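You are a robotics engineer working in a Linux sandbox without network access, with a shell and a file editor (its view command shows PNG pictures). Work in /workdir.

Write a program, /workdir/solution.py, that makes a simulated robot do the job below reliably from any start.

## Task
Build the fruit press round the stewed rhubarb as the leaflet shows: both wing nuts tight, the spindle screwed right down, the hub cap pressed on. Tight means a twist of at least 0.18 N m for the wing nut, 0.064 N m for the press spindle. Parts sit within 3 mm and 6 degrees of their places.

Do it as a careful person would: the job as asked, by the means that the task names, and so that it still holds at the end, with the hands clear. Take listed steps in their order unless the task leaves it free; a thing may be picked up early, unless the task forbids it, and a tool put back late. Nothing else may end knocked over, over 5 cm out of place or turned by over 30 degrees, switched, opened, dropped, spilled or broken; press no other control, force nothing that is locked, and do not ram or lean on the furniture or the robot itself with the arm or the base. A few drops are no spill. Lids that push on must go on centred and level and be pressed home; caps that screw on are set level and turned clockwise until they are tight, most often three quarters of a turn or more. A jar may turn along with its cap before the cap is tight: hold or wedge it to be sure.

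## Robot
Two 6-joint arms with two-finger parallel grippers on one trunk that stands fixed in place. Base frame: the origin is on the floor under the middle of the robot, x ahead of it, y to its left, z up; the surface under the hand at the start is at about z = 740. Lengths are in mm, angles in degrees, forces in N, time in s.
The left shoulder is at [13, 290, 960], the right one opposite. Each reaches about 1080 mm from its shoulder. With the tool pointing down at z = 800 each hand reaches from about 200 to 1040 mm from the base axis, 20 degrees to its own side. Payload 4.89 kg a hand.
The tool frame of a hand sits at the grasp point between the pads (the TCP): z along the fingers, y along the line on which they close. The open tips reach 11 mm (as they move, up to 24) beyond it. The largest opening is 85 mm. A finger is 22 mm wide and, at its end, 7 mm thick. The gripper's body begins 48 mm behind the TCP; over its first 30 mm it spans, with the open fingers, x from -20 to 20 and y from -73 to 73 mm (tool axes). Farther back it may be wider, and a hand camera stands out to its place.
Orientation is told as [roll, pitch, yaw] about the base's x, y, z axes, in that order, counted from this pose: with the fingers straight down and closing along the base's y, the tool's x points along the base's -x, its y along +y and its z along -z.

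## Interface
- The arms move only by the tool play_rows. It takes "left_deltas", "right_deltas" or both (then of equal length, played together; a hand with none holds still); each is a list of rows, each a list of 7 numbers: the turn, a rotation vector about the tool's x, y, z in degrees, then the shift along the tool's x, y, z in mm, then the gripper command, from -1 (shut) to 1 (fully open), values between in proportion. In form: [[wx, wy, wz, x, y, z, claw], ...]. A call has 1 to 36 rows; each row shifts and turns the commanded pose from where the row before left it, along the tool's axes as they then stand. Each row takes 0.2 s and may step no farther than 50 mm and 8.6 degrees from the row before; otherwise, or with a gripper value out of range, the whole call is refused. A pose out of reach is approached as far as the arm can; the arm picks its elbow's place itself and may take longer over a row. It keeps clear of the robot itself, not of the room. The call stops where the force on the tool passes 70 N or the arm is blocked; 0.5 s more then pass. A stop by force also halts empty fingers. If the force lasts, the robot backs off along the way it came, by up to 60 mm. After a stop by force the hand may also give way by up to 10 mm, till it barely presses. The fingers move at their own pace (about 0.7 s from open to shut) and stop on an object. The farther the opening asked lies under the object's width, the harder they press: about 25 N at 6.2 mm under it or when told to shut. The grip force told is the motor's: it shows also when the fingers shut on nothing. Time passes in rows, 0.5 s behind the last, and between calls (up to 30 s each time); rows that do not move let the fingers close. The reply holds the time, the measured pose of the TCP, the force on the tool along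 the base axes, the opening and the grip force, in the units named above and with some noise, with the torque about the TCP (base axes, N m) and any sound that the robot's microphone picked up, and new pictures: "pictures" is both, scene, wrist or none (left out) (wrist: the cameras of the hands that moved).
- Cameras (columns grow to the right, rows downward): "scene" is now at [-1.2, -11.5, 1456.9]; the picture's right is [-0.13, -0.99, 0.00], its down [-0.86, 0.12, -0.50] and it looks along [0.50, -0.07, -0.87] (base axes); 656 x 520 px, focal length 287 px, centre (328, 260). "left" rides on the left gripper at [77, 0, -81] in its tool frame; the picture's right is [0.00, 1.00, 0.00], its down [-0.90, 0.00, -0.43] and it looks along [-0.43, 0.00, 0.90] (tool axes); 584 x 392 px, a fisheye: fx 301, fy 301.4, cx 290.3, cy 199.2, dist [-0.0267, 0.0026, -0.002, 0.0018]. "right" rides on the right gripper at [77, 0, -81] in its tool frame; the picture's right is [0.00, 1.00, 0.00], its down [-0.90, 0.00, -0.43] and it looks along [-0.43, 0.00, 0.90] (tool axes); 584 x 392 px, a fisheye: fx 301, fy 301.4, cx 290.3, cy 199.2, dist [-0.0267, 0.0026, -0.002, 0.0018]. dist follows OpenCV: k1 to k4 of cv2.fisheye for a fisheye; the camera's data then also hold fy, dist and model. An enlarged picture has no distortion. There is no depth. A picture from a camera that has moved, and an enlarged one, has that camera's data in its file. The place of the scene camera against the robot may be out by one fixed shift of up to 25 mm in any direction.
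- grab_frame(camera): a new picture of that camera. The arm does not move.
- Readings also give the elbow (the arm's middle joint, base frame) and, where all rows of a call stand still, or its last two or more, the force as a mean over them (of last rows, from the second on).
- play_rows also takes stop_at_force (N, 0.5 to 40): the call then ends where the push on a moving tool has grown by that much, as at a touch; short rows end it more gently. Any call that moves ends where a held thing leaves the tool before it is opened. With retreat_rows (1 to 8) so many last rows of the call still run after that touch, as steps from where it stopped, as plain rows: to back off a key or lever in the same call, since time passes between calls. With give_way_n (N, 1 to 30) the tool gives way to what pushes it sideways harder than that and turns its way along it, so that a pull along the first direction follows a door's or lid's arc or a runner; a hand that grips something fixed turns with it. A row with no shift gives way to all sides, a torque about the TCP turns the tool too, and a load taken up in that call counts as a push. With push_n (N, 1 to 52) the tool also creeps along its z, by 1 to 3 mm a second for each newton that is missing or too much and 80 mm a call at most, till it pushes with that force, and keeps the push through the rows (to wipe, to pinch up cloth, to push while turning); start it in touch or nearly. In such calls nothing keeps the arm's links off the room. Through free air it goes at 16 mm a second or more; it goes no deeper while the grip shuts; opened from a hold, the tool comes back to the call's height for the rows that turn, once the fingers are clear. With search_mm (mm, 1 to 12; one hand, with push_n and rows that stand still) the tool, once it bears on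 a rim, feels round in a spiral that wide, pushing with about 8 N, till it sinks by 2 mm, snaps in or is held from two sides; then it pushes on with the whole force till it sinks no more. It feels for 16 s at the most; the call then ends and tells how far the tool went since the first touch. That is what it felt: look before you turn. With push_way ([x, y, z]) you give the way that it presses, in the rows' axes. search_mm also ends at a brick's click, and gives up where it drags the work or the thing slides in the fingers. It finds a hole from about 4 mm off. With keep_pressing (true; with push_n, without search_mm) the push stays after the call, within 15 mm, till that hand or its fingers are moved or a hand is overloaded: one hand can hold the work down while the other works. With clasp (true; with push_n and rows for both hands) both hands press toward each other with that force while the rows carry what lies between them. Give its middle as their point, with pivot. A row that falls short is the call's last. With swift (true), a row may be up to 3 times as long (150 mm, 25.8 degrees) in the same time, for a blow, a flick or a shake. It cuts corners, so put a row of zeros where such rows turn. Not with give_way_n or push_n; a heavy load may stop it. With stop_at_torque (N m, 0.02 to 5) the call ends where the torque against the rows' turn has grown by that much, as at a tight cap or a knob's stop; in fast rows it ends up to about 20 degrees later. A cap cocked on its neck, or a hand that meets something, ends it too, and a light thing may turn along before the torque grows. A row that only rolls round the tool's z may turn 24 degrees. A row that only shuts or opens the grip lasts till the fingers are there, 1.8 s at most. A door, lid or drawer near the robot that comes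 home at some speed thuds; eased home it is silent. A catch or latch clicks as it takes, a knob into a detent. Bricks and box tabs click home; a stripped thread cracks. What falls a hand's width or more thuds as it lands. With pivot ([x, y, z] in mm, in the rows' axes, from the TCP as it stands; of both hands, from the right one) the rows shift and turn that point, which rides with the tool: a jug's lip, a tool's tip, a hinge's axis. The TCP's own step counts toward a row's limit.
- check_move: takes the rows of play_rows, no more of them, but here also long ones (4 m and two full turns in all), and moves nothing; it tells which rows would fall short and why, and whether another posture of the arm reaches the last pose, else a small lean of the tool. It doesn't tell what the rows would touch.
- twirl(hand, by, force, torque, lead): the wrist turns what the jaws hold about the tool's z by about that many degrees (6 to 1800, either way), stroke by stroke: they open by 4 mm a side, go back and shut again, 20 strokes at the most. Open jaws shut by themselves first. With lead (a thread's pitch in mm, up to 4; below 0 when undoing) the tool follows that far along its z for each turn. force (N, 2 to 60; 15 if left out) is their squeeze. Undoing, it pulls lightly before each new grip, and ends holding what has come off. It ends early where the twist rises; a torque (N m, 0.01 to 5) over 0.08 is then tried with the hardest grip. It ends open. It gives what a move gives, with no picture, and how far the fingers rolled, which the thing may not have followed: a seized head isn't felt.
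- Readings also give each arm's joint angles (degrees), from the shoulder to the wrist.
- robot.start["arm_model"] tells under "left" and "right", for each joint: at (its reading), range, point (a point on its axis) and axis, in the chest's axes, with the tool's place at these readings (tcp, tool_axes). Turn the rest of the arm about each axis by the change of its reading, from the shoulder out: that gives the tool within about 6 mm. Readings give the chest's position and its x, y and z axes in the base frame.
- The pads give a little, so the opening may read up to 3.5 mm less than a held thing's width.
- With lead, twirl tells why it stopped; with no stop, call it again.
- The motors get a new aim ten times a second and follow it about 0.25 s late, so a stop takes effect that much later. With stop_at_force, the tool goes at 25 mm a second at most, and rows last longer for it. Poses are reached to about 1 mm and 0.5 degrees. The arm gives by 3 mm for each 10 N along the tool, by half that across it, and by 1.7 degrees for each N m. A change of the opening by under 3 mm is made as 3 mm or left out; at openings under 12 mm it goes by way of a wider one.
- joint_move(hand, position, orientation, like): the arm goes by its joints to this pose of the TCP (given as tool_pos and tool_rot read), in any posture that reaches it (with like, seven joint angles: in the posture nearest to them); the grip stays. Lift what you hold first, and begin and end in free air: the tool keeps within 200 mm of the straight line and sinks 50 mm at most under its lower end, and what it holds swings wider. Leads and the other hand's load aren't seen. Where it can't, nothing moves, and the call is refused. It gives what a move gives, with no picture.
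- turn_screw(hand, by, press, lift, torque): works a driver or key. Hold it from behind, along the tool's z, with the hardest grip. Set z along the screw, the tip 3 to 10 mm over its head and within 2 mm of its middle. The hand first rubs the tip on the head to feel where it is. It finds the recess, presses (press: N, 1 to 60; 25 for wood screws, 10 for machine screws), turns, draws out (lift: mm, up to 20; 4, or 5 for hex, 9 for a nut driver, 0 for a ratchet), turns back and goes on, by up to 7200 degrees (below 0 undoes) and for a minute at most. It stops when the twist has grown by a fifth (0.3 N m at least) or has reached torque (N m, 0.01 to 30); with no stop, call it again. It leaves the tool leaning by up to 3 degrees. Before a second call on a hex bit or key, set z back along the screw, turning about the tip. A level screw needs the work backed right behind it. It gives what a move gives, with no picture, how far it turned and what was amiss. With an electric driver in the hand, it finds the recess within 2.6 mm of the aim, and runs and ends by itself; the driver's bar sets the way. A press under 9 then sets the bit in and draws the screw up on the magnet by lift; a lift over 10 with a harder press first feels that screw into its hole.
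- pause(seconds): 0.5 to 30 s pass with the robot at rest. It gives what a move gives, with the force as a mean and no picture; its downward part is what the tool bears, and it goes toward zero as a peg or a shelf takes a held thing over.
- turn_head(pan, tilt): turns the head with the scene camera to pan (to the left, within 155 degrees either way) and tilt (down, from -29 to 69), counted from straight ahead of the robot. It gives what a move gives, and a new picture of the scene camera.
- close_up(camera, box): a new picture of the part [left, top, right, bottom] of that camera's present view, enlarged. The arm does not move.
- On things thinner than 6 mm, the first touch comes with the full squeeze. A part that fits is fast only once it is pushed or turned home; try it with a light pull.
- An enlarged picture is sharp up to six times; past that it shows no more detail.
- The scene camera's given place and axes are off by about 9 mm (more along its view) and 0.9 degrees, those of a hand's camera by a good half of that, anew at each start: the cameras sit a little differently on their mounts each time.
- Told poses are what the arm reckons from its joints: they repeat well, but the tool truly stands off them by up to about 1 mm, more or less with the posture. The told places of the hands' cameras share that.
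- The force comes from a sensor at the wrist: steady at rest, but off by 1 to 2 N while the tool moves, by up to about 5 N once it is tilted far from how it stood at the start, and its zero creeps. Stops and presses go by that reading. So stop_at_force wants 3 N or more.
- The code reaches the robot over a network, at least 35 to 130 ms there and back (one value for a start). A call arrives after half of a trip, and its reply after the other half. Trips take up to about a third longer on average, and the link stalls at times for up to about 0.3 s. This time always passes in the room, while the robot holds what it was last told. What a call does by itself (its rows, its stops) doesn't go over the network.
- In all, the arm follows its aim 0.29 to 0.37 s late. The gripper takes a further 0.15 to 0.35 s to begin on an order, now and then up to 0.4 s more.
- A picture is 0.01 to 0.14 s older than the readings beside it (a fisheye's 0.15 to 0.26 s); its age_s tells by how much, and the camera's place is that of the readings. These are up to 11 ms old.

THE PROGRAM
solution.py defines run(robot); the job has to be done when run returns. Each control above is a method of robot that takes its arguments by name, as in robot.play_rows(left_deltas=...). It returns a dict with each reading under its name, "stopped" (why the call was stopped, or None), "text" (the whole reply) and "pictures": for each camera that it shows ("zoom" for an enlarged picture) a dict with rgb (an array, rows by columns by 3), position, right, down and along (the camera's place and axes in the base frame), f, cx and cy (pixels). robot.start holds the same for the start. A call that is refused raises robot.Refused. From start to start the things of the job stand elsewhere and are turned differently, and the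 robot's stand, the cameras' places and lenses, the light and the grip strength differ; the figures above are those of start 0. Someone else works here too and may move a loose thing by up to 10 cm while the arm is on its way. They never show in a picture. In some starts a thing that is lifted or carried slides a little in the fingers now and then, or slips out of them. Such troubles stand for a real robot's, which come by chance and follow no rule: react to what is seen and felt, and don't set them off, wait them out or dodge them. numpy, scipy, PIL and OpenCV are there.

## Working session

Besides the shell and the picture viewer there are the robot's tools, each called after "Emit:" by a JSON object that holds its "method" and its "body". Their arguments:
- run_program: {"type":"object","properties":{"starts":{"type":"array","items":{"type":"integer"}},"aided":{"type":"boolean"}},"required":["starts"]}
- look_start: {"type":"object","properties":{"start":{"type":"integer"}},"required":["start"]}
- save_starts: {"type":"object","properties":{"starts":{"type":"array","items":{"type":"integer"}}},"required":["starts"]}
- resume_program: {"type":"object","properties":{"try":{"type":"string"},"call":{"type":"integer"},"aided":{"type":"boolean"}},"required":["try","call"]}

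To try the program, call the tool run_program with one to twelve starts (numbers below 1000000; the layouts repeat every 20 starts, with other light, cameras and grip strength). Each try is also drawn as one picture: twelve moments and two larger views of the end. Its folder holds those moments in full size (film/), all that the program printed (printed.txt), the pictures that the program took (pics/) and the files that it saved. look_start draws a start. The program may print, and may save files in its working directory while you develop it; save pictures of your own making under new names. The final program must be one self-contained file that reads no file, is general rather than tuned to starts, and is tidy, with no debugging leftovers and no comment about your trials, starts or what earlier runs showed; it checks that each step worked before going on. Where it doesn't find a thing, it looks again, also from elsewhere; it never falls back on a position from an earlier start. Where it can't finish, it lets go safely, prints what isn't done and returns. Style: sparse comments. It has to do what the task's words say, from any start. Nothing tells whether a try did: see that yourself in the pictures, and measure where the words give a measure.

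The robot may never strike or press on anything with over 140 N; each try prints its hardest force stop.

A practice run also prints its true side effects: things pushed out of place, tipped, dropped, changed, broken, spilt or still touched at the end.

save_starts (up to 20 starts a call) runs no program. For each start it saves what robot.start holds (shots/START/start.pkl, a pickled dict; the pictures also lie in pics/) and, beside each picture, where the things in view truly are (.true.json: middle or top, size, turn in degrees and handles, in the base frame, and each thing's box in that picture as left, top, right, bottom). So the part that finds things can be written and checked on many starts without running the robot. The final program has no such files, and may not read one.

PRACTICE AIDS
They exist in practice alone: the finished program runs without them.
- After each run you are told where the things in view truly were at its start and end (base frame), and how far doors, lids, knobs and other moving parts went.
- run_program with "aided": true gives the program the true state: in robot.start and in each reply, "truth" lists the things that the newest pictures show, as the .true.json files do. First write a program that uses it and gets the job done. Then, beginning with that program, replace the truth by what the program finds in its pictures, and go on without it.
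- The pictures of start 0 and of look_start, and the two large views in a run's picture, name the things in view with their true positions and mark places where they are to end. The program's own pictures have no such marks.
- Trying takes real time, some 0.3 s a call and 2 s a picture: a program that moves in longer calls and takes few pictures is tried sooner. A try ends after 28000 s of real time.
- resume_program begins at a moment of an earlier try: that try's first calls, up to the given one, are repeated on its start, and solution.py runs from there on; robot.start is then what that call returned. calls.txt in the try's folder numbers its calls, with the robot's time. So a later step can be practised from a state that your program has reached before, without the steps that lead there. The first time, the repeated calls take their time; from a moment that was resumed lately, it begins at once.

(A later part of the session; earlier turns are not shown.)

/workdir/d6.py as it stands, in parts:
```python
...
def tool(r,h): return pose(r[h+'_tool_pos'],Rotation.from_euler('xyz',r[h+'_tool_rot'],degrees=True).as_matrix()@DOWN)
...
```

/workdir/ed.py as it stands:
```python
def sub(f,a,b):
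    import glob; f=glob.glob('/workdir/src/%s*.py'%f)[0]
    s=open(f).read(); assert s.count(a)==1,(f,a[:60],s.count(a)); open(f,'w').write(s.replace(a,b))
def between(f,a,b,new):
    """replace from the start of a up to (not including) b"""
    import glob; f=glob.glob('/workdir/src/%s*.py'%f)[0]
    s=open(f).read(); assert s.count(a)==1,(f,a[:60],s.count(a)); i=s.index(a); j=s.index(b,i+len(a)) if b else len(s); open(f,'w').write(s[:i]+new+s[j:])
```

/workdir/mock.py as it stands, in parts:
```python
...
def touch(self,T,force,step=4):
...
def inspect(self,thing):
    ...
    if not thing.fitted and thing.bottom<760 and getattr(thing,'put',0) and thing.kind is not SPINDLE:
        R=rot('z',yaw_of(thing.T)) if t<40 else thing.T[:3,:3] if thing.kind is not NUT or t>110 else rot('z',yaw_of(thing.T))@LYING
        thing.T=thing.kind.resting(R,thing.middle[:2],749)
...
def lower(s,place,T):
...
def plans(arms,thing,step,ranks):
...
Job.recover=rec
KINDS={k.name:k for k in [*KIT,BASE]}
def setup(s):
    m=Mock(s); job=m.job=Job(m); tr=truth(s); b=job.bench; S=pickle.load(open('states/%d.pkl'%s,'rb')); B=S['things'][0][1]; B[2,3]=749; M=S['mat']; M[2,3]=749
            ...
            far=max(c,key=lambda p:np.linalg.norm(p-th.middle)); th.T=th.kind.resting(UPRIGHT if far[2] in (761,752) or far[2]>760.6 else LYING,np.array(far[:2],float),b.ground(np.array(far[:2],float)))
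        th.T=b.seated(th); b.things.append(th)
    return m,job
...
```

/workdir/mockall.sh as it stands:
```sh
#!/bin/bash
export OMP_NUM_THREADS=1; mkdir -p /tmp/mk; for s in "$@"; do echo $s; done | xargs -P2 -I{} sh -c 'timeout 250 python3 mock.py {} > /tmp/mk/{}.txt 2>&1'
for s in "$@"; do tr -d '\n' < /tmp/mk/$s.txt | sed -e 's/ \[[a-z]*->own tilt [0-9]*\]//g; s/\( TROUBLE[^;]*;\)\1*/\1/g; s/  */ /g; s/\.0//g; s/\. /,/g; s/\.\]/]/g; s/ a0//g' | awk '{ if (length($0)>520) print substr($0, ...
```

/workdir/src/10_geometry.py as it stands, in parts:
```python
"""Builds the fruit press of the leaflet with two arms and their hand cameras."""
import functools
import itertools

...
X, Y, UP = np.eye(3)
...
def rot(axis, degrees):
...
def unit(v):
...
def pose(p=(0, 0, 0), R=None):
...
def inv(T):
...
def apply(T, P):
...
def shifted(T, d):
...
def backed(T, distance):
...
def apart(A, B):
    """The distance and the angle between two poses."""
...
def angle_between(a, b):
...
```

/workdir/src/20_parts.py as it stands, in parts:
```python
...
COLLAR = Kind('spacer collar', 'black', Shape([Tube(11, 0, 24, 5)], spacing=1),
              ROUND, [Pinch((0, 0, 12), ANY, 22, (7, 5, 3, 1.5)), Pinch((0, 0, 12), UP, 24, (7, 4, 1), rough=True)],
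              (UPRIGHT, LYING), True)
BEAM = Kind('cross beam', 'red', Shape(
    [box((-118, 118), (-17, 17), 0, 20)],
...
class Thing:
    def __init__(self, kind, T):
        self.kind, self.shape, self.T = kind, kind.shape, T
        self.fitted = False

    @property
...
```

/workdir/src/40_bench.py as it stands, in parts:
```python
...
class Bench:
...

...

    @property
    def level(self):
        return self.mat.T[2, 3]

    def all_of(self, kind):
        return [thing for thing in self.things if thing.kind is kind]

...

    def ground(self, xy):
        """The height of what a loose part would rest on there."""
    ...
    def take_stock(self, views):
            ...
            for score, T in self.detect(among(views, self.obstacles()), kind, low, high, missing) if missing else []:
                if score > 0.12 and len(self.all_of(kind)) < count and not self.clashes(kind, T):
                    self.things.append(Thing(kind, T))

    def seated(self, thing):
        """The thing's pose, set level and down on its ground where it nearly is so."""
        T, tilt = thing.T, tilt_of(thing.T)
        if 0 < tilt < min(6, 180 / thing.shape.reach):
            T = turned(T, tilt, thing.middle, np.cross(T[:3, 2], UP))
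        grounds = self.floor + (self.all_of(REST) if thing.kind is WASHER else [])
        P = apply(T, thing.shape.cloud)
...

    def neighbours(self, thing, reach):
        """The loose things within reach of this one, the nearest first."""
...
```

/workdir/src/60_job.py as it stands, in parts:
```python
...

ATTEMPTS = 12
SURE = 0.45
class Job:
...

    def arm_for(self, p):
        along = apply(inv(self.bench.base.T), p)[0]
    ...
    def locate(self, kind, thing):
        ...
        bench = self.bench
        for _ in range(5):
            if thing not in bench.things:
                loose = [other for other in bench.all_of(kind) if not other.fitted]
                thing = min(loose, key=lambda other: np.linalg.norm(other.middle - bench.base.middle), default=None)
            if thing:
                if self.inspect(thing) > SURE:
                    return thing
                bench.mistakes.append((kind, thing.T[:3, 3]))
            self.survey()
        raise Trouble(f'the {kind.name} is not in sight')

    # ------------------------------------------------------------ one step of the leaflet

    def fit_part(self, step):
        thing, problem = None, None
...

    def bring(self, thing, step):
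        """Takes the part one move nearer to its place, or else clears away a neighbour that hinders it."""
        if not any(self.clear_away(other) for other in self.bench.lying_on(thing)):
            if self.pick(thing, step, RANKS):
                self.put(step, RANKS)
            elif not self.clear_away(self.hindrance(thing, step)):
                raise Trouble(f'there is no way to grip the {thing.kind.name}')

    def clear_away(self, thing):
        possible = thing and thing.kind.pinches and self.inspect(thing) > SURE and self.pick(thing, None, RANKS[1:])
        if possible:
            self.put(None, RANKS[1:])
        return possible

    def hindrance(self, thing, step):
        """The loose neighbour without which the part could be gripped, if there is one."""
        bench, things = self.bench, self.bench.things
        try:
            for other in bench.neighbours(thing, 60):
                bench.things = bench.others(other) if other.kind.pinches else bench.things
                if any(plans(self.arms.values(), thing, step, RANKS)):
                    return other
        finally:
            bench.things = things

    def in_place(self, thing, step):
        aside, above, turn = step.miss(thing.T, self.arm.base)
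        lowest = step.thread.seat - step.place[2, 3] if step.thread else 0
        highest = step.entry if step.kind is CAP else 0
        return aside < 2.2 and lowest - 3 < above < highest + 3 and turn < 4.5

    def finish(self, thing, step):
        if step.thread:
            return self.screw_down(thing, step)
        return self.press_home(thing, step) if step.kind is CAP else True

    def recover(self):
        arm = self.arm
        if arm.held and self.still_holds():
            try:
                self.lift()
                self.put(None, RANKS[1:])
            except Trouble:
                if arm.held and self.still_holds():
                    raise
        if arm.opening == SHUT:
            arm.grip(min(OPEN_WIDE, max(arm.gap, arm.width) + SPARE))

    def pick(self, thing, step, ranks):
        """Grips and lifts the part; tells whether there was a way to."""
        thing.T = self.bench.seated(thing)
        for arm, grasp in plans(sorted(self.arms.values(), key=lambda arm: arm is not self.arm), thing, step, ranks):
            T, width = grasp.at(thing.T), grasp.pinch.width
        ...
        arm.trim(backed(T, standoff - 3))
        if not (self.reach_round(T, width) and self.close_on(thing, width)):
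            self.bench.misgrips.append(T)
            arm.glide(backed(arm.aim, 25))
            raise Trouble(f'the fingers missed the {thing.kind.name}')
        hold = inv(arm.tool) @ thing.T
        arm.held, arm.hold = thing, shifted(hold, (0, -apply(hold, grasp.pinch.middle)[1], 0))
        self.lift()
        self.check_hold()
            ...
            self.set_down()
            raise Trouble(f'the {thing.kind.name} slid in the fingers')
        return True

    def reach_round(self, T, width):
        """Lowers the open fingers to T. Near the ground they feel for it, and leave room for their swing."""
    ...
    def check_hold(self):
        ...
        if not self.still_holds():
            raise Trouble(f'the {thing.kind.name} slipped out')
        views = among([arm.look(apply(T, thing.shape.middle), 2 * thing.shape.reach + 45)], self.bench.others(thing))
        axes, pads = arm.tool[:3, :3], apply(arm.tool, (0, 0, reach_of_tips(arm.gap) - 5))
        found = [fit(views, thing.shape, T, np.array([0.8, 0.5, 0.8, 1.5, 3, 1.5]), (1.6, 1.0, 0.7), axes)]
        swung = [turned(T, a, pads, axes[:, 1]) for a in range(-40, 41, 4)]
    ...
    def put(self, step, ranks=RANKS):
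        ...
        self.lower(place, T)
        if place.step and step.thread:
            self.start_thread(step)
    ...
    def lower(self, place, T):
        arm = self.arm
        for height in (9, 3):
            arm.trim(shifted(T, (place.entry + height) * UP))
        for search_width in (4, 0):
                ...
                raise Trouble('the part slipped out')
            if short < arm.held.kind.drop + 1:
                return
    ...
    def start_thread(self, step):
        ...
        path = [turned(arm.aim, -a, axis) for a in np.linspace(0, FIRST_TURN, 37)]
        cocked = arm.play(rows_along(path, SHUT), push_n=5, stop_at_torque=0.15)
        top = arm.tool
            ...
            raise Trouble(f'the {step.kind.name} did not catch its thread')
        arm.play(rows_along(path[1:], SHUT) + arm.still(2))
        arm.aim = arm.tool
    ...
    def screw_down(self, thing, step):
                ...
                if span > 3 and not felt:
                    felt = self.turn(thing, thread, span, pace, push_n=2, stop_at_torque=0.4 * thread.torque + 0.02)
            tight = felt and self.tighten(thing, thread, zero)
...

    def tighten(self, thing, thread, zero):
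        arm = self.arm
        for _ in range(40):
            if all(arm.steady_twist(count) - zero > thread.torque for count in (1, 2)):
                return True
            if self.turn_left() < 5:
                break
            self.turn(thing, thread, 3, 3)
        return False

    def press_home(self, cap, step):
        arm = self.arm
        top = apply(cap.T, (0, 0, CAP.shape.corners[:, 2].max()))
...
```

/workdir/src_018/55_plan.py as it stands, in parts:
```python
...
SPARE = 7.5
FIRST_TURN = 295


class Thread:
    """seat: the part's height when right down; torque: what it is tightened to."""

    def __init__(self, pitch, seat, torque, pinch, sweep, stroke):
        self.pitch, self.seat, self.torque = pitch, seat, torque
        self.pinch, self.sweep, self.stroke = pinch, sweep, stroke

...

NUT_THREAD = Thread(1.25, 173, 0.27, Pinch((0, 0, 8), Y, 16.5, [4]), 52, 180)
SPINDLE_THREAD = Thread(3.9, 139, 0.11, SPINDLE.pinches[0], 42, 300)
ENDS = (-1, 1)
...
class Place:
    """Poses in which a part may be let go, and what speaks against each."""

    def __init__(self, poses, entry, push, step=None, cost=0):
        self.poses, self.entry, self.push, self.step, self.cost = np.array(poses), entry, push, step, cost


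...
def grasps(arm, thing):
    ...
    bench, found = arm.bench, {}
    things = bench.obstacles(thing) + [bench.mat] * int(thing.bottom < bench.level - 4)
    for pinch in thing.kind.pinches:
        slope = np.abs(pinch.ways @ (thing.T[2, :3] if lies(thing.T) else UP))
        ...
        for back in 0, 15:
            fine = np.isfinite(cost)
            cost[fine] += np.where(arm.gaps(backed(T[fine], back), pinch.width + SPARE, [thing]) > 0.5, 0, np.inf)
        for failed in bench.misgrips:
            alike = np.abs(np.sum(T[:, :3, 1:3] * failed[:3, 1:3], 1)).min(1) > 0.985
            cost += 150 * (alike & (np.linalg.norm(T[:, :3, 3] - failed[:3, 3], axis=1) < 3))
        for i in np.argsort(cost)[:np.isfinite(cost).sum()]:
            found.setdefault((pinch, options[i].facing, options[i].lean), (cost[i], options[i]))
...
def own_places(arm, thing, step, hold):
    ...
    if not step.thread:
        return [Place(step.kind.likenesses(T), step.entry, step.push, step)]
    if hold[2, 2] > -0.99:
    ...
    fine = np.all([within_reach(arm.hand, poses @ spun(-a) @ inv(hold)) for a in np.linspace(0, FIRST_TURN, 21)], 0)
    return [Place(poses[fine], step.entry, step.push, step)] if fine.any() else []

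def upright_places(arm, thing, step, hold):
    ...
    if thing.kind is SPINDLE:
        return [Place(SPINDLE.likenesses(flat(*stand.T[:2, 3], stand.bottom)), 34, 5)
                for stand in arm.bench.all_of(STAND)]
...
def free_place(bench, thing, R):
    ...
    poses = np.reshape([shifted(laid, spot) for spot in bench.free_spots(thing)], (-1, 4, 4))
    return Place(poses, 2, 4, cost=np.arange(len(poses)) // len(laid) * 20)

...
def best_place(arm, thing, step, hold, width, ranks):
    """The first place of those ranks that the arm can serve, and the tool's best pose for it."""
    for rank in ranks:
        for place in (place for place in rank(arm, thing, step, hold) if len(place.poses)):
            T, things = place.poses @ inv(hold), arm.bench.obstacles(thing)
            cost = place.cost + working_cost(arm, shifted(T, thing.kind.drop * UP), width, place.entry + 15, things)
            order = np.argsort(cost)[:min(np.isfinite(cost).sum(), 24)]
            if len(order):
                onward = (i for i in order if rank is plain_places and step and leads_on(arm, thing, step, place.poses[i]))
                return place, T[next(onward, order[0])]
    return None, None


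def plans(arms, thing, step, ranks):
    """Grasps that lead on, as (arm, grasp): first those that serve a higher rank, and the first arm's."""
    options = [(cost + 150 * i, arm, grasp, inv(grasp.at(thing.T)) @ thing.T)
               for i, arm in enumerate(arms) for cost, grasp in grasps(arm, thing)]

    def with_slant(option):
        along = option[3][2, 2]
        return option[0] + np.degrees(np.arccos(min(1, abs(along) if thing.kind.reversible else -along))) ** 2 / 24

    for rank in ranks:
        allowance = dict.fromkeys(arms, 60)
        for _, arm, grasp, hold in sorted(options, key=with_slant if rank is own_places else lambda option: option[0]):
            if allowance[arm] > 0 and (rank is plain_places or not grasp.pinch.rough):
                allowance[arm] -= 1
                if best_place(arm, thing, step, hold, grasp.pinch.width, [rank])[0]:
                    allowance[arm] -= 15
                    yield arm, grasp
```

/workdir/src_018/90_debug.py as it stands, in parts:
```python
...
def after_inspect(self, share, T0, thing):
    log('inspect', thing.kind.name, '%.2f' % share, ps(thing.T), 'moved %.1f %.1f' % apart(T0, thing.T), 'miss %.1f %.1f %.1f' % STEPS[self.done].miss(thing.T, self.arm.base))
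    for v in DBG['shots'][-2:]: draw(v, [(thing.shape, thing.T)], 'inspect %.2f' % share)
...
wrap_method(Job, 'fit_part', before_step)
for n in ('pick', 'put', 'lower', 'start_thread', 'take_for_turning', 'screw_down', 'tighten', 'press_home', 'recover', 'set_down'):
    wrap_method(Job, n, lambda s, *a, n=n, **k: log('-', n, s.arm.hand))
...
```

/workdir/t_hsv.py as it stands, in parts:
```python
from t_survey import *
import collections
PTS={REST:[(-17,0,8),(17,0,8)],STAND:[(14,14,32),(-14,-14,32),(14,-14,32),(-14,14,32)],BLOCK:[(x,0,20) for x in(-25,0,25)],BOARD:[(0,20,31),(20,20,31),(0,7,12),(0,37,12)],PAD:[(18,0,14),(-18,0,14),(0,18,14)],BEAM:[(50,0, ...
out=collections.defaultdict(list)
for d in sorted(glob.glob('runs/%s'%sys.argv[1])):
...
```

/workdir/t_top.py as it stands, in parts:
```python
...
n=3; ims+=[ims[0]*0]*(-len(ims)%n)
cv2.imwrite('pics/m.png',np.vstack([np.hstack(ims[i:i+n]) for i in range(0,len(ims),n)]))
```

```bash
cd /workdir && export OMP_NUM_THREADS=1 && python3 - <<'E'
from ed import *
# ---- parts / bench
sub('20',"""rough=True)],
           (UPRIGHT, LYING))
CAP_MOUTH""","""rough=True)],
           (UPRIGHT, LYING, FLIPPED))
CAP_MOUTH""")
sub('20',"        self.fitted = False\n","        self.fitted = self.levelled = False\n")
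sub('40',"""        T, tilt = thing.T, tilt_of(thing.T)
        if 0 < tilt < min(6, 180 / thing.shape.reach):
            T = turned(T, tilt, thing.middle, np.cross(T[:3, 2], UP))
""","""        T, axis = thing.T, thing.T[:3, 2] * np.copysign(1, thing.T[2, 2])
        if 0 < angle_between(axis, UP) < min(6, 180 / thing.shape.reach):
            T = turned(T, angle_between(axis, UP), thing.middle, np.cross(axis, UP))
""")
sub('40',"""                if score > 0.12 and len(self.all_of(kind)) < count and not self.clashes(kind, T):
                    self.things.append(Thing(kind, T))
""","""                thing, fellows = Thing(kind, T), self.all_of(kind)
                twice = any(np.linalg.norm(other.middle - thing.middle) < 14 for other in fellows)
                if score > 0.12 and len(fellows) < count and not twice and not self.clashes(kind, T):
                    self.things.append(thing)
""")
sub('40',"""    def ground(self, xy):""","""    def round_about(self, thing):
        \"\"\"The obstacles beside a thing; for one that lies on the bare table, the mat is one of them.\"\"\"
        return self.obstacles(thing) + [self.mat] * int(thing.bottom < self.level - 4)

    def ground(self, xy):""")
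# ---- plan
sub('55','''    """seat: the part's height when right down; torque: what it is tightened to."""

    def __init__(self, pitch, seat, torque, pinch, sweep, stroke):
        self.pitch, self.seat, self.torque = pitch, seat, torque
''','''    """seat: the part's height when right down; snug: the torque that tells so; torque: what it is tightened to."""

    def __init__(self, pitch, seat, snug, torque, pinch, sweep, stroke):
        self.pitch, self.seat, self.snug, self.torque = pitch, seat, snug, torque
''')
sub('55',"Thread(1.25, 173, 0.27,","Thread(1.25, 173, 0.13, 0.24,")
sub('55',"Thread(3.9, 139, 0.11,","Thread(3.9, 139, 0.06, 0.08,")
sub('55','''    """Poses in which a part may be let go, and what speaks against each."""

    def __init__(self, poses, entry, push, step=None, cost=0):
        self.poses, self.entry, self.push, self.step, self.cost = np.array(poses), entry, push, step, cost
''','''    """Poses in which a part may be let go, and what speaks against each. slack: how far short it may stop."""

    def __init__(self, poses, entry, push, slack, step=None, cost=0):
        self.poses, self.entry, self.push, self.slack = np.array(poses), entry, push, slack
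        self.step, self.cost = step, cost
''')
sub('55',"""    things = bench.obstacles(thing) + [bench.mat] * int(thing.bottom < bench.level - 4)
""","""    things = bench.round_about(thing)
""")
sub('55',"""        for failed in bench.misgrips:
""","""        fine = np.isfinite(cost)
        cost[fine] += 30 * (2.2 - arm.gaps(T[fine], pinch.width, bench.floor)).clip(0)
        for failed in bench.misgrips:
""")
sub('55',"Place(step.kind.likenesses(T), step.entry, step.push, step)","Place(step.kind.likenesses(T), step.entry, step.push, step.kind.drop + 1, step)")
sub('55',"Place(poses[fine], step.entry, step.push, step)","Place(poses[fine], step.entry, step.push, 7, step)")
sub('55',"stand.bottom)), 34, 5)","stand.bottom)), 34, 5, 3.5)")
sub('55',"Place(poses, 2, 4, cost=","Place(poses, 2, 4, np.inf, cost=")
between('55',"    for rank in ranks:\n        allowance",None,'''    for rank in ranks:
        allowance = collections.Counter()
        for _, arm, grasp, hold in sorted(options, key=with_slant if rank is own_places else lambda option: option[0]):
            group = arm, abs(grasp.lean)
            if allowance[arm] < 4 and allowance[group] < 14 and (rank is plain_places or not grasp.pinch.rough):
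                allowance[group] += 1
                if best_place(arm, thing, step, hold, grasp.pinch.width, [rank])[0]:
                    allowance[arm] += 1
                    yield arm, grasp


def shove_cost(arm, thing, shift):
    """What speaks against sliding a part by that much; inf where it would meet something or leave its ground."""
    bench, reach = arm.bench, thing.shape.reach
    end, things = thing.middle + shift, bench.round_about(thing)
    track = apply(thing.T, thing.shape.cloud) + np.linspace(0, 1, 12)[:, None, None] * shift
    gaps = clearance(track, 0, things)
    beyond = np.abs(apply(inv(bench.mat.T), end)[:2]) - MAT.shape.corners.max(0)[:2]
    if gaps.min() < min(gaps[0] - 0.5, 3) or np.any(beyond > ((90, -15) if bench.mat in things else -reach)):
        return np.inf
    room = clearance(end[None, None], reach, things)[0]
    span = np.linalg.norm((end - arm_base(arm.hand))[:2])
    return 15 * max(0, 14 - room) + 4 * max(0, 320 - span) + np.linalg.norm(shift)


def shoves(arm, thing):
    """Ways to slide a part to a handier place with the fingers' edges: the tool's first and last pose, best first."""
    options, P = [], apply(thing.T, thing.shape.cloud) - thing.middle
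    for way in level_ways(range(0, 360, 20)):
        cost, length = min((shove_cost(arm, thing, length * way), length) for length in (30, 55, 85))
        choices = itertools.product((-1, 1), range(-36, 37, 12), (thing.bottom, arm.bench.level), (4, 18))
        for facing, lean, height, standoff in choices if np.isfinite(cost) else ():
            R = np.c_[facing * way, np.cross(way, UP) * facing, -UP] @ rot('y', lean)
            tips = (*thing.middle[:2], height + 2.2 + 11 * abs(R[2, 0]))
            T = shifted(backed(pose(tips, R), reach_of_tips(FORK)), -11 * way)
            start, end = shifted(T, ((P @ way).min() - standoff) * way), shifted(T, (length - 8) * way)
            options.append((cost + 6 * (height - thing.bottom) + standoff, start, end))
    if not options:
        return []
    cost, start, end = map(np.array, zip(*options))
    for share in 0, 0.33, 0.67, 1:
        fine = np.isfinite(cost)
        things = arm.bench.round_about(thing) + [thing] * (share == 0)
        cost[fine] += working_cost(arm, (start + share * (end - start))[fine], FORK, 30, things) / 4
    return [(start[i], end[i]) for i in np.argsort(cost)[:min(np.isfinite(cost).sum(), 6)]]
''')
sub('55',"FIRST_TURN = 295\n","FORK = 12\nFIRST_TURN = 295\n")
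sub('10',"import functools\n","import collections\nimport functools\n")
# ---- job
sub('60',"ATTEMPTS = 12","ATTEMPTS = 20")
sub('60',"""    def arm_for(self, p):""","""    @property
    def both(self):
        return sorted(self.arms.values(), key=lambda arm: arm is not self.arm)

    def arm_for(self, p):""")
between('60',"    def bring(self, thing, step):","    def clear_away(",'''    def bring(self, thing, step):
        """Takes the part one move nearer to its place, or else makes it easier to grip."""
        if any(self.clear_away(other) for other in self.bench.lying_on(thing)) or self.press_level(thing):
            return
        misses = sum(np.linalg.norm(T[:2, 3] - thing.middle[:2]) < 25 for T in self.bench.misgrips)
        if misses > 1 and self.nudge(thing):
            return
        if self.pick(thing, step, RANKS):
            self.put(step, RANKS)
        elif not (self.clear_away(self.hindrance(thing, step)) or self.nudge(thing)):
            raise Trouble(f'there is no way to grip the {thing.kind.name}')

    def press_level(self, nut):
        """Levels the wings of a nut that lies rolled on its side; tells whether it tried to."""
        arm, again, nut.levelled = self.arm, nut.levelled, False
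        if nut.kind is not NUT or again or abs(tilt_of(nut.T) - 90) > 12 or abs(nut.T[2, 0]) < 0.09:
            return False
        T = np.array([Grasp(WING_FACES, facing).at(self.bench.seated(nut)) for facing in (0, 1)])
        cost = working_cost(arm, T, WING_FACES.width, 30, self.bench.obstacles(nut))
        T = T[cost.argmin()]
        if np.isinf(cost.min()) or not arm.move(backed(T, 22), WING_FACES.width, [T]):
            return False
        nut.levelled = True
        self.last_look(nut)
        arm.trim(backed(T, 12))
        arm.touch(backed(T, -3), 3.5, 2.5)
        arm.glide(backed(arm.aim, 25), 5)
        nut.T = turned(nut.T, np.degrees(np.arcsin(nut.T[2, 0])) * np.sign(-nut.T[2, 1]), nut.T[:3, 3], nut.T[:3, 2])
        return True

    def nudge(self, thing):
        """Slides a small part to where it has more room; tells whether there was a way to."""
        if thing.shape.reach > 30 or thing.bottom > self.bench.level + 3:
            return False
        thing.T = self.bench.seated(thing)
        for arm in self.both:
            for start, end in shoves(arm, thing):
                if self.use(arm.hand).move(shifted(start, 32 * UP), FORK, [start, end]):
                    way = unit(end[:3, 3] - start[:3, 3])
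                    arm.trim(shifted(start, 25 * UP))
                    if arm.touch(start, 3.5) < 2:
                        arm.touch(end, 8)
                        tips = apply(arm.tool, (0, 0, reach_of_tips(FORK)))
                        thing.T = shifted(thing.T, max(0, (tips - thing.middle) @ way + 19) * way)
                        arm.glide(shifted(arm.aim, -4 * way))
                    arm.glide(shifted(arm.aim, 35 * UP))
                    return True
        return False

''')
sub('60',"plans(self.arms.values(), thing, step, RANKS)","plans(self.both, thing, step, RANKS)")
sub('60',"plans(sorted(self.arms.values(), key=lambda arm: arm is not self.arm), thing, step, ranks)","plans(self.both, thing, step, ranks)")
between('60',"    def recover(self):","    def pick(",'''    def recover(self):
        arm = self.arm
        if arm.held and self.still_holds():
            arm.width = arm.gap
            try:
                self.lift()
                self.put(None, RANKS[1:])
            except Trouble:
                if arm.held and self.still_holds():
                    self.set_down()
        if arm.opening == SHUT:
            arm.grip(min(OPEN_WIDE, max(arm.gap, arm.width) + SPARE))

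''')
sub('60',"""        self.lift()
        self.check_hold()
        if apply(arm.hold, grasp.pinch.middle)[2] - apply(hold, grasp.pinch.middle)[2] > 6:
            self.set_down()
""","""        self.bench.misgrips.append(T)
        self.lift()
        self.check_hold()
        if apply(arm.hold, grasp.pinch.middle)[2] - apply(hold, grasp.pinch.middle)[2] > 6:
            self.set_down()
""")
sub('60',"""            raise Trouble(f'the {thing.kind.name} slid in the fingers')
        return True
""","""            raise Trouble(f'the {thing.kind.name} slid in the fingers')
        self.bench.misgrips.pop()
        return True
""")
sub('60',"""        if not (self.reach_round(T, width) and self.close_on(thing, width)):
            self.bench.misgrips.append(T)
""","""        self.bench.misgrips.append(T)
        if not (self.reach_round(T, width) and self.close_on(thing, width)):
""")
sub('60',"""        self.bench.misgrips.append(T)
        self.lift()
""","""        self.lift()
""")
sub('60',"""            raise Trouble(f'the {thing.kind.name} slipped out')
        views""","""            raise Trouble(f'the {thing.kind.name} slipped out')
        if abs(arm.gap - arm.width) > 4.5:
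            raise Trouble(f'the {thing.kind.name} has turned in the fingers')
        views""")
sub('60',"np.array([0.8, 0.5, 0.8, 1.5, 3, 1.5])","np.array([0.5, 0.5, 1.0, 1.5, 3, 1.5])")
between('60',"        for _ in range(5):\n            place, T = best_place","        if place.step and step.thread:",'''        for _ in range(5):
            hold = arm.hold
            place, T = best_place(arm, thing, step, hold, arm.width, ranks)
            if place is None:
                raise Trouble(f'there is no room to set the {thing.kind.name} down')
            if not arm.move(shifted(T, (place.entry + 16) * UP), onward=[T], pace=0.5 if thing.kind is BASKET else 1):
                raise Trouble(f'there is no way to the place of the {thing.kind.name}')
            self.check_hold()
            if max(apart(hold, arm.hold)) < 4:
                break
        else:
            raise Trouble(f'the {thing.kind.name} keeps shifting in the fingers')
        self.lower(place, T @ hold @ inv(arm.hold))
''')
sub('60',"        for height in (9, 3):\n","        for height in (14,) if np.isinf(place.slack) else (9, 4):\n")
sub('60',"if short < arm.held.kind.drop + 1:","if short < place.slack:")
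between('60',"        cocked = arm.play(rows_along(path, SHUT)","        arm.play(rows_along(path[1:], SHUT)",'''        if arm.play(rows_along(path, SHUT), push_n=5, stop_at_torque=0.15):
            reached = np.argmin([apart(arm.tool, T)[1] for T in path])
            arm.play(rows_along([arm.tool, *path[reached::-1]], SHUT))
        top = arm.tool
        path = [top, shifted(top, 6 * UP), shifted(top, 1.2 * UP)]
        arm.play(rows_along(path[:2], SHUT, 3) + arm.still(2))
        arm.aim = arm.tool
        if arm.tool[2, 3] - top[2, 3] > 1.8 and arm.force[2] > -5:
            raise Trouble(f'the {step.kind.name} did not catch its thread')
''')
sub('60',"stop_at_torque=0.4 * thread.torque + 0.02","stop_at_torque=thread.snug")
between('60',"    def tighten(self, thing, thread, zero):","    def press_home(",'''    def tighten(self, thing, thread, zero):
        """Turns in small steps till the torque has held, at rest, in several of them."""
        arm, proof = self.arm, 0
        for _ in range(40):
            share = (min(arm.twist, arm.steady_twist(1)) - zero) / thread.torque
            proof += share if share > 1 else 0
            if proof >= 3 or self.turn_left() < 5:
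                break
            self.turn(thing, thread, 3, 3)
        return proof >= 3

''')
sub('90',"for n in ('pick', 'put',","wrap_method(Job, 'press_level', after=lambda s, r, c, t: r and log('- pressed level', ps(t.T), 'roll %.0f' % np.degrees(np.arcsin(t.T[2, 0]))))\nfor n in ('nudge', 'pick', 'put',")
sub('90',"""log('inspect', thing.kind.name, '%.2f' % share, ps(thing.T), 'moved %.1f %.1f' % apart(T0, thing.T), 'miss %.1f %.1f %.1f' % STEPS[self.done].miss(thing.T, self.arm.base))""","""log('inspect', thing.kind.name, '%.2f' % share, ps(thing.T), 'moved %.1f %.1f' % apart(T0, thing.T), 'miss %.1f %.1f %.1f' % STEPS[self.done].miss(thing.T, self.arm.base), 'roll %.0f' % np.degrees(np.arcsin(thing.T[2, 0])))""")
E
python3 - <<'E'
import sys; sys.path.insert(0,'/workdir')
from mock import *
for R0 in (LYING, rot('x',-90)):
  for r in (-15,12):
    T=pose((1,2,3),rot('z',33)@R0@rot('z',r))
    T2=turned(T, np.degrees(np.arcsin(T[2, 0])) * np.sign(-T[2, 1]), T[:3, 3], T[:3, 2]); print(T[2,0].round(3),T2[2,0].round(3))
E
```

```text
-0.259 0.0
0.208 -0.0
0.259 -0.0
-0.208 0.0
```

```bash
cd /workdir && export OMP_NUM_THREADS=1 && python3 - <<'E'
from ed import *
sub('20',"        self.fitted = self.levelled = False\n","        self.fitted = self.levelled = False\n        self.misses = 0\n")
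sub('60',"""        misses = sum(np.linalg.norm(T[:2, 3] - thing.middle[:2]) < 25 for T in self.bench.misgrips)
        if misses > 1 and self.nudge(thing):""","""        if thing.misses > 1 and self.nudge(thing):""")
sub('60',"""        self.bench.misgrips.append(T)
        if not (self.reach_round""","""        self.bench.misgrips.append(T)
        thing.misses += 1
        if not (self.reach_round""")
sub('60',"""        self.bench.misgrips.pop()
""","""        self.bench.misgrips.pop()
        thing.misses = 0
""")
sub('60',"""                    way = unit(end[:3, 3] - start[:3, 3])
""","""                    way, thing.misses = unit(end[:3, 3] - start[:3, 3]), 0
                    self.bench.misgrips.append(start)
""")
between('55',"        for failed in bench.misgrips:","        for i in np.argsort(cost)[:np.isfinite(cost).sum()]:","        cost += bench.bad_memories(T)\n")
sub('55',"    cost, start, end = map(np.array, zip(*options))\n","    cost, start, end = map(np.array, zip(*options))\n    cost += arm.bench.bad_memories(start)\n")
sub('40',"    def neighbours(self, thing, reach):",'''    def bad_memories(self, T):
        """A cost for each of the tool's poses that is like one which has failed."""
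        cost = np.zeros(len(T))
        for failed in self.misgrips:
            alike = np.abs(np.sum(T[:, :3, 1:3] * failed[:3, 1:3], 1)).min(1) > 0.985
            cost += 150 * (alike & (np.linalg.norm(T[:, :3, 3] - failed[:3, 3], axis=1) < 3))
        return cost

    def neighbours(self, thing, reach):''')
s=open('mock.py').read()
s=s.replace("KINDS={k.name:k for k in [*KIT,BASE]}\ndef setup","""_nudge=Job.nudge
def nudge(s,t):
    p=t.middle; r=_nudge(s,t); print(' NUDGE',r,(t.middle-p)[:2].round(),'tilt %.0f'%(180-tilt_of(s.arm.aim)),end=''); return r
Job.nudge=nudge
_pl=Job.press_level
def pl(s,t):
    r=_pl(s,t)
    if r: t.T=t.kind.resting(t.T[:3,:3],t.middle[:2],s.bench.ground(t.middle[:2])); print(' LEVEL',end='')
    return r
Job.press_level=pl
KINDS={k.name:k for k in [*KIT,BASE]}
def setup""")
s=s.replace("R=rot('z',yaw_of(thing.T)) if t<40 else thing.T[:3,:3] if thing.kind is not NUT or t>110 else rot('z',yaw_of(thing.T))@LYING","R=rot('z',yaw_of(thing.T)) if t<40 else thing.T[:3,:3] if t>110 else rot('z',heading(thing.T[:3,2])+90)@LYING")
s=s.replace("        th.T=b.seated(th); b.things.append(th)","        if th.kind is CAP and s==12: th.T=CAP.resting(FLIPPED,th.middle[:2],749)\n        th.T=b.seated(th); b.things.append(th)")
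open('mock.py','w').write(s)
E
time ./mockall.sh 1 2 7 11 12 4 6 8 9 10
```

```text
1 [nut->[ 477,-383] tilt 62] (nut r l0 d2 a-2) [nut->[ 447,-414] tilt 32] [nut->[ 441,-427] tilt 64] (spindle r l-12 d7) (spindle r l0 d6 rough) (spindle r l-12 d7) [spindle->[ 449,-364] tilt 0] (spindle r l-12 d7) [spindle->[ 600,-252] tilt 80] done 17 sim 1248 calls 730 cpu 52
2 (board l l12 d7) (block l l12 d7) (collar r l-24 d7 a-4) (collar r l-24 d7 a-4) (nut l l0 d6) [nut->[ 319,-197] tilt 65] NUDGE True [-23,19] tilt 12 NUDGE True [-28,10] tilt 36 TROUBLE there is no place to look from;FAILED there is no place to look from done 12 sim 611 calls 346 cpu 40
7 (block r l-24 d5) (pad r l-12 d1.5 a4) (collar r l12 d7) (collar r l0 d7 rough) (collar r l-12 d7) [collar->[ 325,-186] tilt 0] (collar r l-12 d7) [nut->[ 416,-351] tilt 62] (nut r l12 d5 a-2 rough) [nut->[ 410,-370] tilt 12] [nut->[ 416,-371] tilt 64] (spindle r l-12 d7) (spindle r l0 d6 rough) (spindle r l-12 d7) [spindle->[ 418,-349] tilt 0] (spindle r l-12 d7) [spindle->[ 491,-171] tilt 79] done 17 sim 1282 calls 750 cpu 53
11 (board r l0 d7) (block l l0 d7) (pad r l0 d4.5 a-4) (collar r l-24 d7) (collar r l-12 d7) (washer r l0 d3 a4) (nut l l0 d6) [nut->[508,20] tilt 64] (nut l l0 d6) [nut->[507,21] tilt 63] (spindle r l-12 d5) (spindle r l0 d6 rough) [spindle->[ 489,-172] tilt 91] done 17 sim 1289 calls 712 cpu 48
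12 (block r l-24 d5) (pad r l24 d4.5 a4) (collar r l-12 d7) [nut->[ 505,-179] tilt 66] [nut->[ 420,-478] tilt 65] (cap r l-24 d4.5) [cap->[ 465,-507] tilt 66] [cap->[ 456,-504] tilt 64] done 17 sim 1252 calls 712 cpu 55
4 (pad r l12 d3) (collar r l0 d7 a-4) (collar r l-24 d7 a-4) [nut->[ 430,-428] tilt 64] (nut r l0 d6 a-4) [nut->[ 436,-431] tilt 66] (spindle r l-12 d7) (spindle r l0 d6 rough) [spindle->[ 541,-220] tilt 89] done 17 sim 1217 calls 698 cpu 46
6 [nut->[ 547,-304] tilt 65] (nut r l0 d6 rough) [nut->[ 538,-318] tilt 0] [nut->[ 536,-329] tilt 64] (spindle r l-12 d7) (spindle r l0 d6 rough) [spindle->[ 655,-151] tilt 91] done 17 sim 1217 calls 715 cpu 52
8 (collar r l24 d7 a4) [nut->[ 465,-338] tilt 64] (nut r l0 d6 a-2 rough) [nut->[ 487,-370] tilt 0] [nut->[ 485,-378] tilt 64] done 17 sim 1212 calls 701 cpu 49
9 (block r l12 d5) (block l l0 d7) (collar r l24 d7) (nut r l0 d6 rough) [nut->[ 424,-469] tilt 0] [nut->[ 420,-480] tilt 64] done 17 sim 1186 calls 681 cpu 43
10 (block r l-24 d5) (collar r l12 d7) [nut->[ 424,-336] tilt 63] NUDGE False [0,0] tilt 9 TROUBLE there is no way to grip the wing nut; NUDGE False [0,0] tilt 9 TROUBLE there is no way to grip the wing nut; NUDGE False [0,0] tilt 9 TROUBLE there is no way to grip the wing nut; NUDGE False [0,0] tilt 9 TROUBLE there is no way to grip the wing nut; NUDGE False [0,0] tilt 9 TROUBLE there is no way t ... ere is no way to grip the wing nut;FAILED there is no way to grip the wing nut done 13 sim 831 calls 499 cpu 48
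real	4m8.158s
user	8m2.202s
sys	0m4.427s
```

```bash
cd /workdir && export OMP_NUM_THREADS=1 && cat > t_nudge.py <<'E'
from mock import *
import matplotlib; matplotlib.use('Agg')
E
cat > t_nudge.py <<'E'
from mock import *
tiles=[]
for s in map(int,sys.argv[1:]):
    m,job=setup(s); b=job.bench; arm=job.arms['right']
    for t in b.all_of(NUT):
        if t.bottom>745: continue
        for o in list(b.things):
            if o.kind not in (NUT,BASE,STAND,REST,SPINDLE,WHEEL,CAP): b.things.remove(o)
        loc=apply(inv(b.mat.T),t.middle); print(s,t.middle.round(),'tilt %.0f roll %.0f'%(tilt_of(t.T),np.degrees(np.arcsin(t.T[2,0]))),'mat-local',loc.round(),'span %.0f'%np.linalg.norm((t.middle-arm_base('right'))[:2]))
        print('   costs',{a:[int(min(shove_cost(arm,t,l*level_ways([a])[0]),9999)) for l in (30,55,85)] for a in range(0,360,20) if np.isfinite(shove_cost(arm,t,30*level_ways([a])[0])) or np.isfinite(shove_cost(arm,t,85*level_ways([a])[0]))})
        sh=shoves(arm,t); print('   shoves',[((e-st)[:2,3].round().tolist(),round(180-tilt_of(st)),round(st[2,3])) for st,e in sh[:3]])
        im=np.full((400,400,3),255,np.uint8); px=lambda P:np.c_[200-(P[:,1]-t.middle[1])*1.3,200-(P[:,0]-t.middle[0])*1.3].round().astype(np.int32)
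        cv2.fillConvexPoly(im,cv2.convexHull(px(apply(b.mat.T,MAT.shape.corners))),(230,200,170))
        for o in b.things+b.room[:1]:
            for so in o.shape.solids: cv2.polylines(im,[cv2.convexHull(px(apply(o.T,so.corners)))],True,(0,0,0),1)
        for st,e in sh[:2]: cv2.arrowedLine(im,tuple(px(st[None,:3,3])[0].tolist()),tuple(px(e[None,:3,3])[0].tolist()),(0,0,255),1)
        cv2.circle(im,tuple(px(arm_base('right')[None])[0].tolist()),int(276*1.3),(0,150,0),1); cv2.putText(im,str(s),(5,20),0,.7,(0,0,0),2); cv2.rectangle(im,(0,0),(399,399),(0,0,0)); tiles.append(im)
while len(tiles)%4: tiles.append(np.zeros_like(tiles[0]))
cv2.imwrite('pics/m.png',np.vstack([np.hstack(tiles[i:i+4]) for i in range(0,len(tiles),4)]))
E
python3 t_nudge.py 1 2 4 6 7 8 9 10 11 14 16 19 2>&1 | cut -c1-330
```

```text
1 [ 452. -485.  748.] tilt 122 roll 0 mat-local [428. -36.  -0.] span 397
   costs {0: [315, 338, 9999], 180: [319, 345, 402], 200: [165, 63, 85], 220: [29, 54, 85], 240: [30, 54, 9999], 260: [30, 55, 9999], 280: [29, 55, 9999], 300: [30, 55, 9999], 320: [30, 55, 85], 340: [161, 56, 279]}
   shoves [([7.0, -39.0], 12, 777), ([20.0, -34.0], 12, 777), ([-7.0, -39.0], 12, 777)]
2 [ 292. -437.  749.] tilt 91 roll 14 mat-local [431. -93.  -3.] span 233
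   costs {0: [509, 435, 345], 180: [748, 872, 9999], 200: [582, 599, 9999], 220: [461, 547, 9999], 240: [425, 477, 9999], 260: [383, 400, 9999], 280: [343, 327, 9999], 300: [307, 265, 9999], 320: [279, 218, 142], 340: [359, 191, 103]}
   shoves [([93.0, 0.0], 24, 770), ([93.0, 0.0], 24, 770), ([107.0, 0.0], 24, 770)]
4 [ 516. -491.  748.] tilt 92 roll -1 mat-local [434.  80.  -3.] span 461
   costs {0: [228, 252, 9999], 180: [230, 256, 287], 200: [76, 55, 85], 220: [29, 54, 85], 240: [30, 54, 9999], 260: [30, 55, 9999], 280: [29, 55, 9999], 300: [30, 55, 9999], 320: [30, 55, 85], 340: [74, 55, 9999]}
   shoves [([48.0, 0.0], 12, 768), ([48.0, 0.0], 0, 767), ([-45.0, 0.0], 12, 768)]
6 [ 533. -397.  748.] tilt 90 roll -1 mat-local [440.  -3.   0.] span 474
   costs {0: [136, 160, 189], 180: [137, 163, 194], 200: [30, 55, 85], 220: [29, 54, 85], 240: [30, 54, 9999], 260: [30, 55, 9999], 280: [29, 55, 9999], 300: [30, 55, 9999], 320: [30, 55, 85], 340: [29, 55, 85]}
   shoves [([36.0, -13.0], 0, 776), ([36.0, -13.0], 12, 777), ([-39.0, -14.0], 0, 776)]
7 [ 341. -444.  748.] tilt 90 roll -1 mat-local [438. -45.  -1.] span 282
   costs {0: [192, 276, 9999], 180: [433, 558, 708], 200: [289, 401, 532], 220: [263, 350, 445], 240: [227, 281, 9999], 260: [186, 205, 9999], 280: [145, 131, 9999], 300: [109, 68, 9999], 320: [81, 55, 85], 340: [65, 206, 9999]}
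   shoves [([55.0, -46.0], 12, 777), ([40.0, -15.0], 12, 777), ([55.0, -46.0], 24, 778)]
8 [ 550. -443.  748.] tilt 91 roll -1 mat-local [435.  65.   3.] span 491
   costs {0: [205, 230, 9999], 180: [206, 232, 262], 200: [53, 55, 85], 220: [29, 54, 85], 240: [30, 54, 9999], 260: [30, 55, 9999], 280: [29, 55, 9999], 300: [30, 55, 9999], 320: [30, 55, 85], 340: [51, 55, 85]}
   shoves [([33.0, -28.0], 12, 777), ([8.0, -48.0], 12, 777), ([-33.0, -27.0], 0, 776)]
9 [ 461. -547.  748.] tilt 90 roll 2 mat-local [437.  75.   2.] span 421
   costs {0: [175, 201, 9999], 180: [175, 200, 230], 200: [30, 55, 85], 220: [29, 54, 85], 240: [30, 54, 9999], 260: [30, 55, 9999], 280: [29, 55, 9999], 300: [30, 55, 9999], 320: [30, 55, 85], 340: [29, 55, 9999]}
   shoves [([36.0, -13.0], 24, 769), ([36.0, -13.0], 24, 769), ([36.0, -13.0], 12, 777)]
10 [ 417. -438.  750.] tilt 90 roll 5 mat-local [428. -17.  -0.] span 357
   costs {0: [314, 340, 370], 180: [314, 408, 558], 200: [160, 106, 240], 220: [29, 57, 161], 240: [30, 54, 9999], 260: [30, 55, 9999], 280: [29, 55, 9999], 300: [30, 55, 9999], 320: [30, 55, 85], 340: [161, 57, 85]}
   shoves []
14 [ 381. -533.  749.] tilt 127 roll -1 mat-local [423. -54.   1.] span 340
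   costs {0: [395, 420, 449], 180: [427, 545, 685], 200: [251, 219, 245], 220: [106, 71, 141], 240: [30, 54, 85], 260: [30, 55, 9999], 280: [29, 55, 9999], 300: [30, 55, 85], 320: [106, 55, 85], 340: [241, 137, 85]}
   shoves [([7.0, -39.0], 12, 777), ([7.0, -39.0], 0, 776), ([-7.0, -39.0], 12, 777)]
16 [ 369. -492.  748.] tilt 94 roll -0 mat-local [436. -15.  -8.] span 317
   costs {0: [203, 9999, 9999], 180: [329, 450, 594], 200: [157, 243, 363], 220: [109, 184, 265], 240: [70, 111, 9999], 260: [30, 55, 9999], 280: [29, 55, 9999], 300: [30, 55, 9999], 320: [30, 123, 132], 340: [49, 9999, 9999]}
   shoves [([47.0, 0.0], 12, 768), ([47.0, 0.0], 12, 768), ([61.0, 0.0], 12, 768)]
19 [ 452. -485.  749.] tilt 90 roll 0 mat-local [427.  18.  -0.] span 397
   costs {0: [337, 428, 9999], 180: [339, 365, 420], 200: [185, 83, 85], 220: [50, 54, 85], 240: [30, 54, 85], 260: [30, 55, 9999], 280: [29, 55, 9999], 300: [30, 55, 85], 320: [90, 9999, 9999], 340: [183, 9999, 9999]}
   shoves [([7.0, -39.0], 12, 777), ([19.0, -32.0], 12, 777), ([7.0, -39.0], 0, 776)]
```

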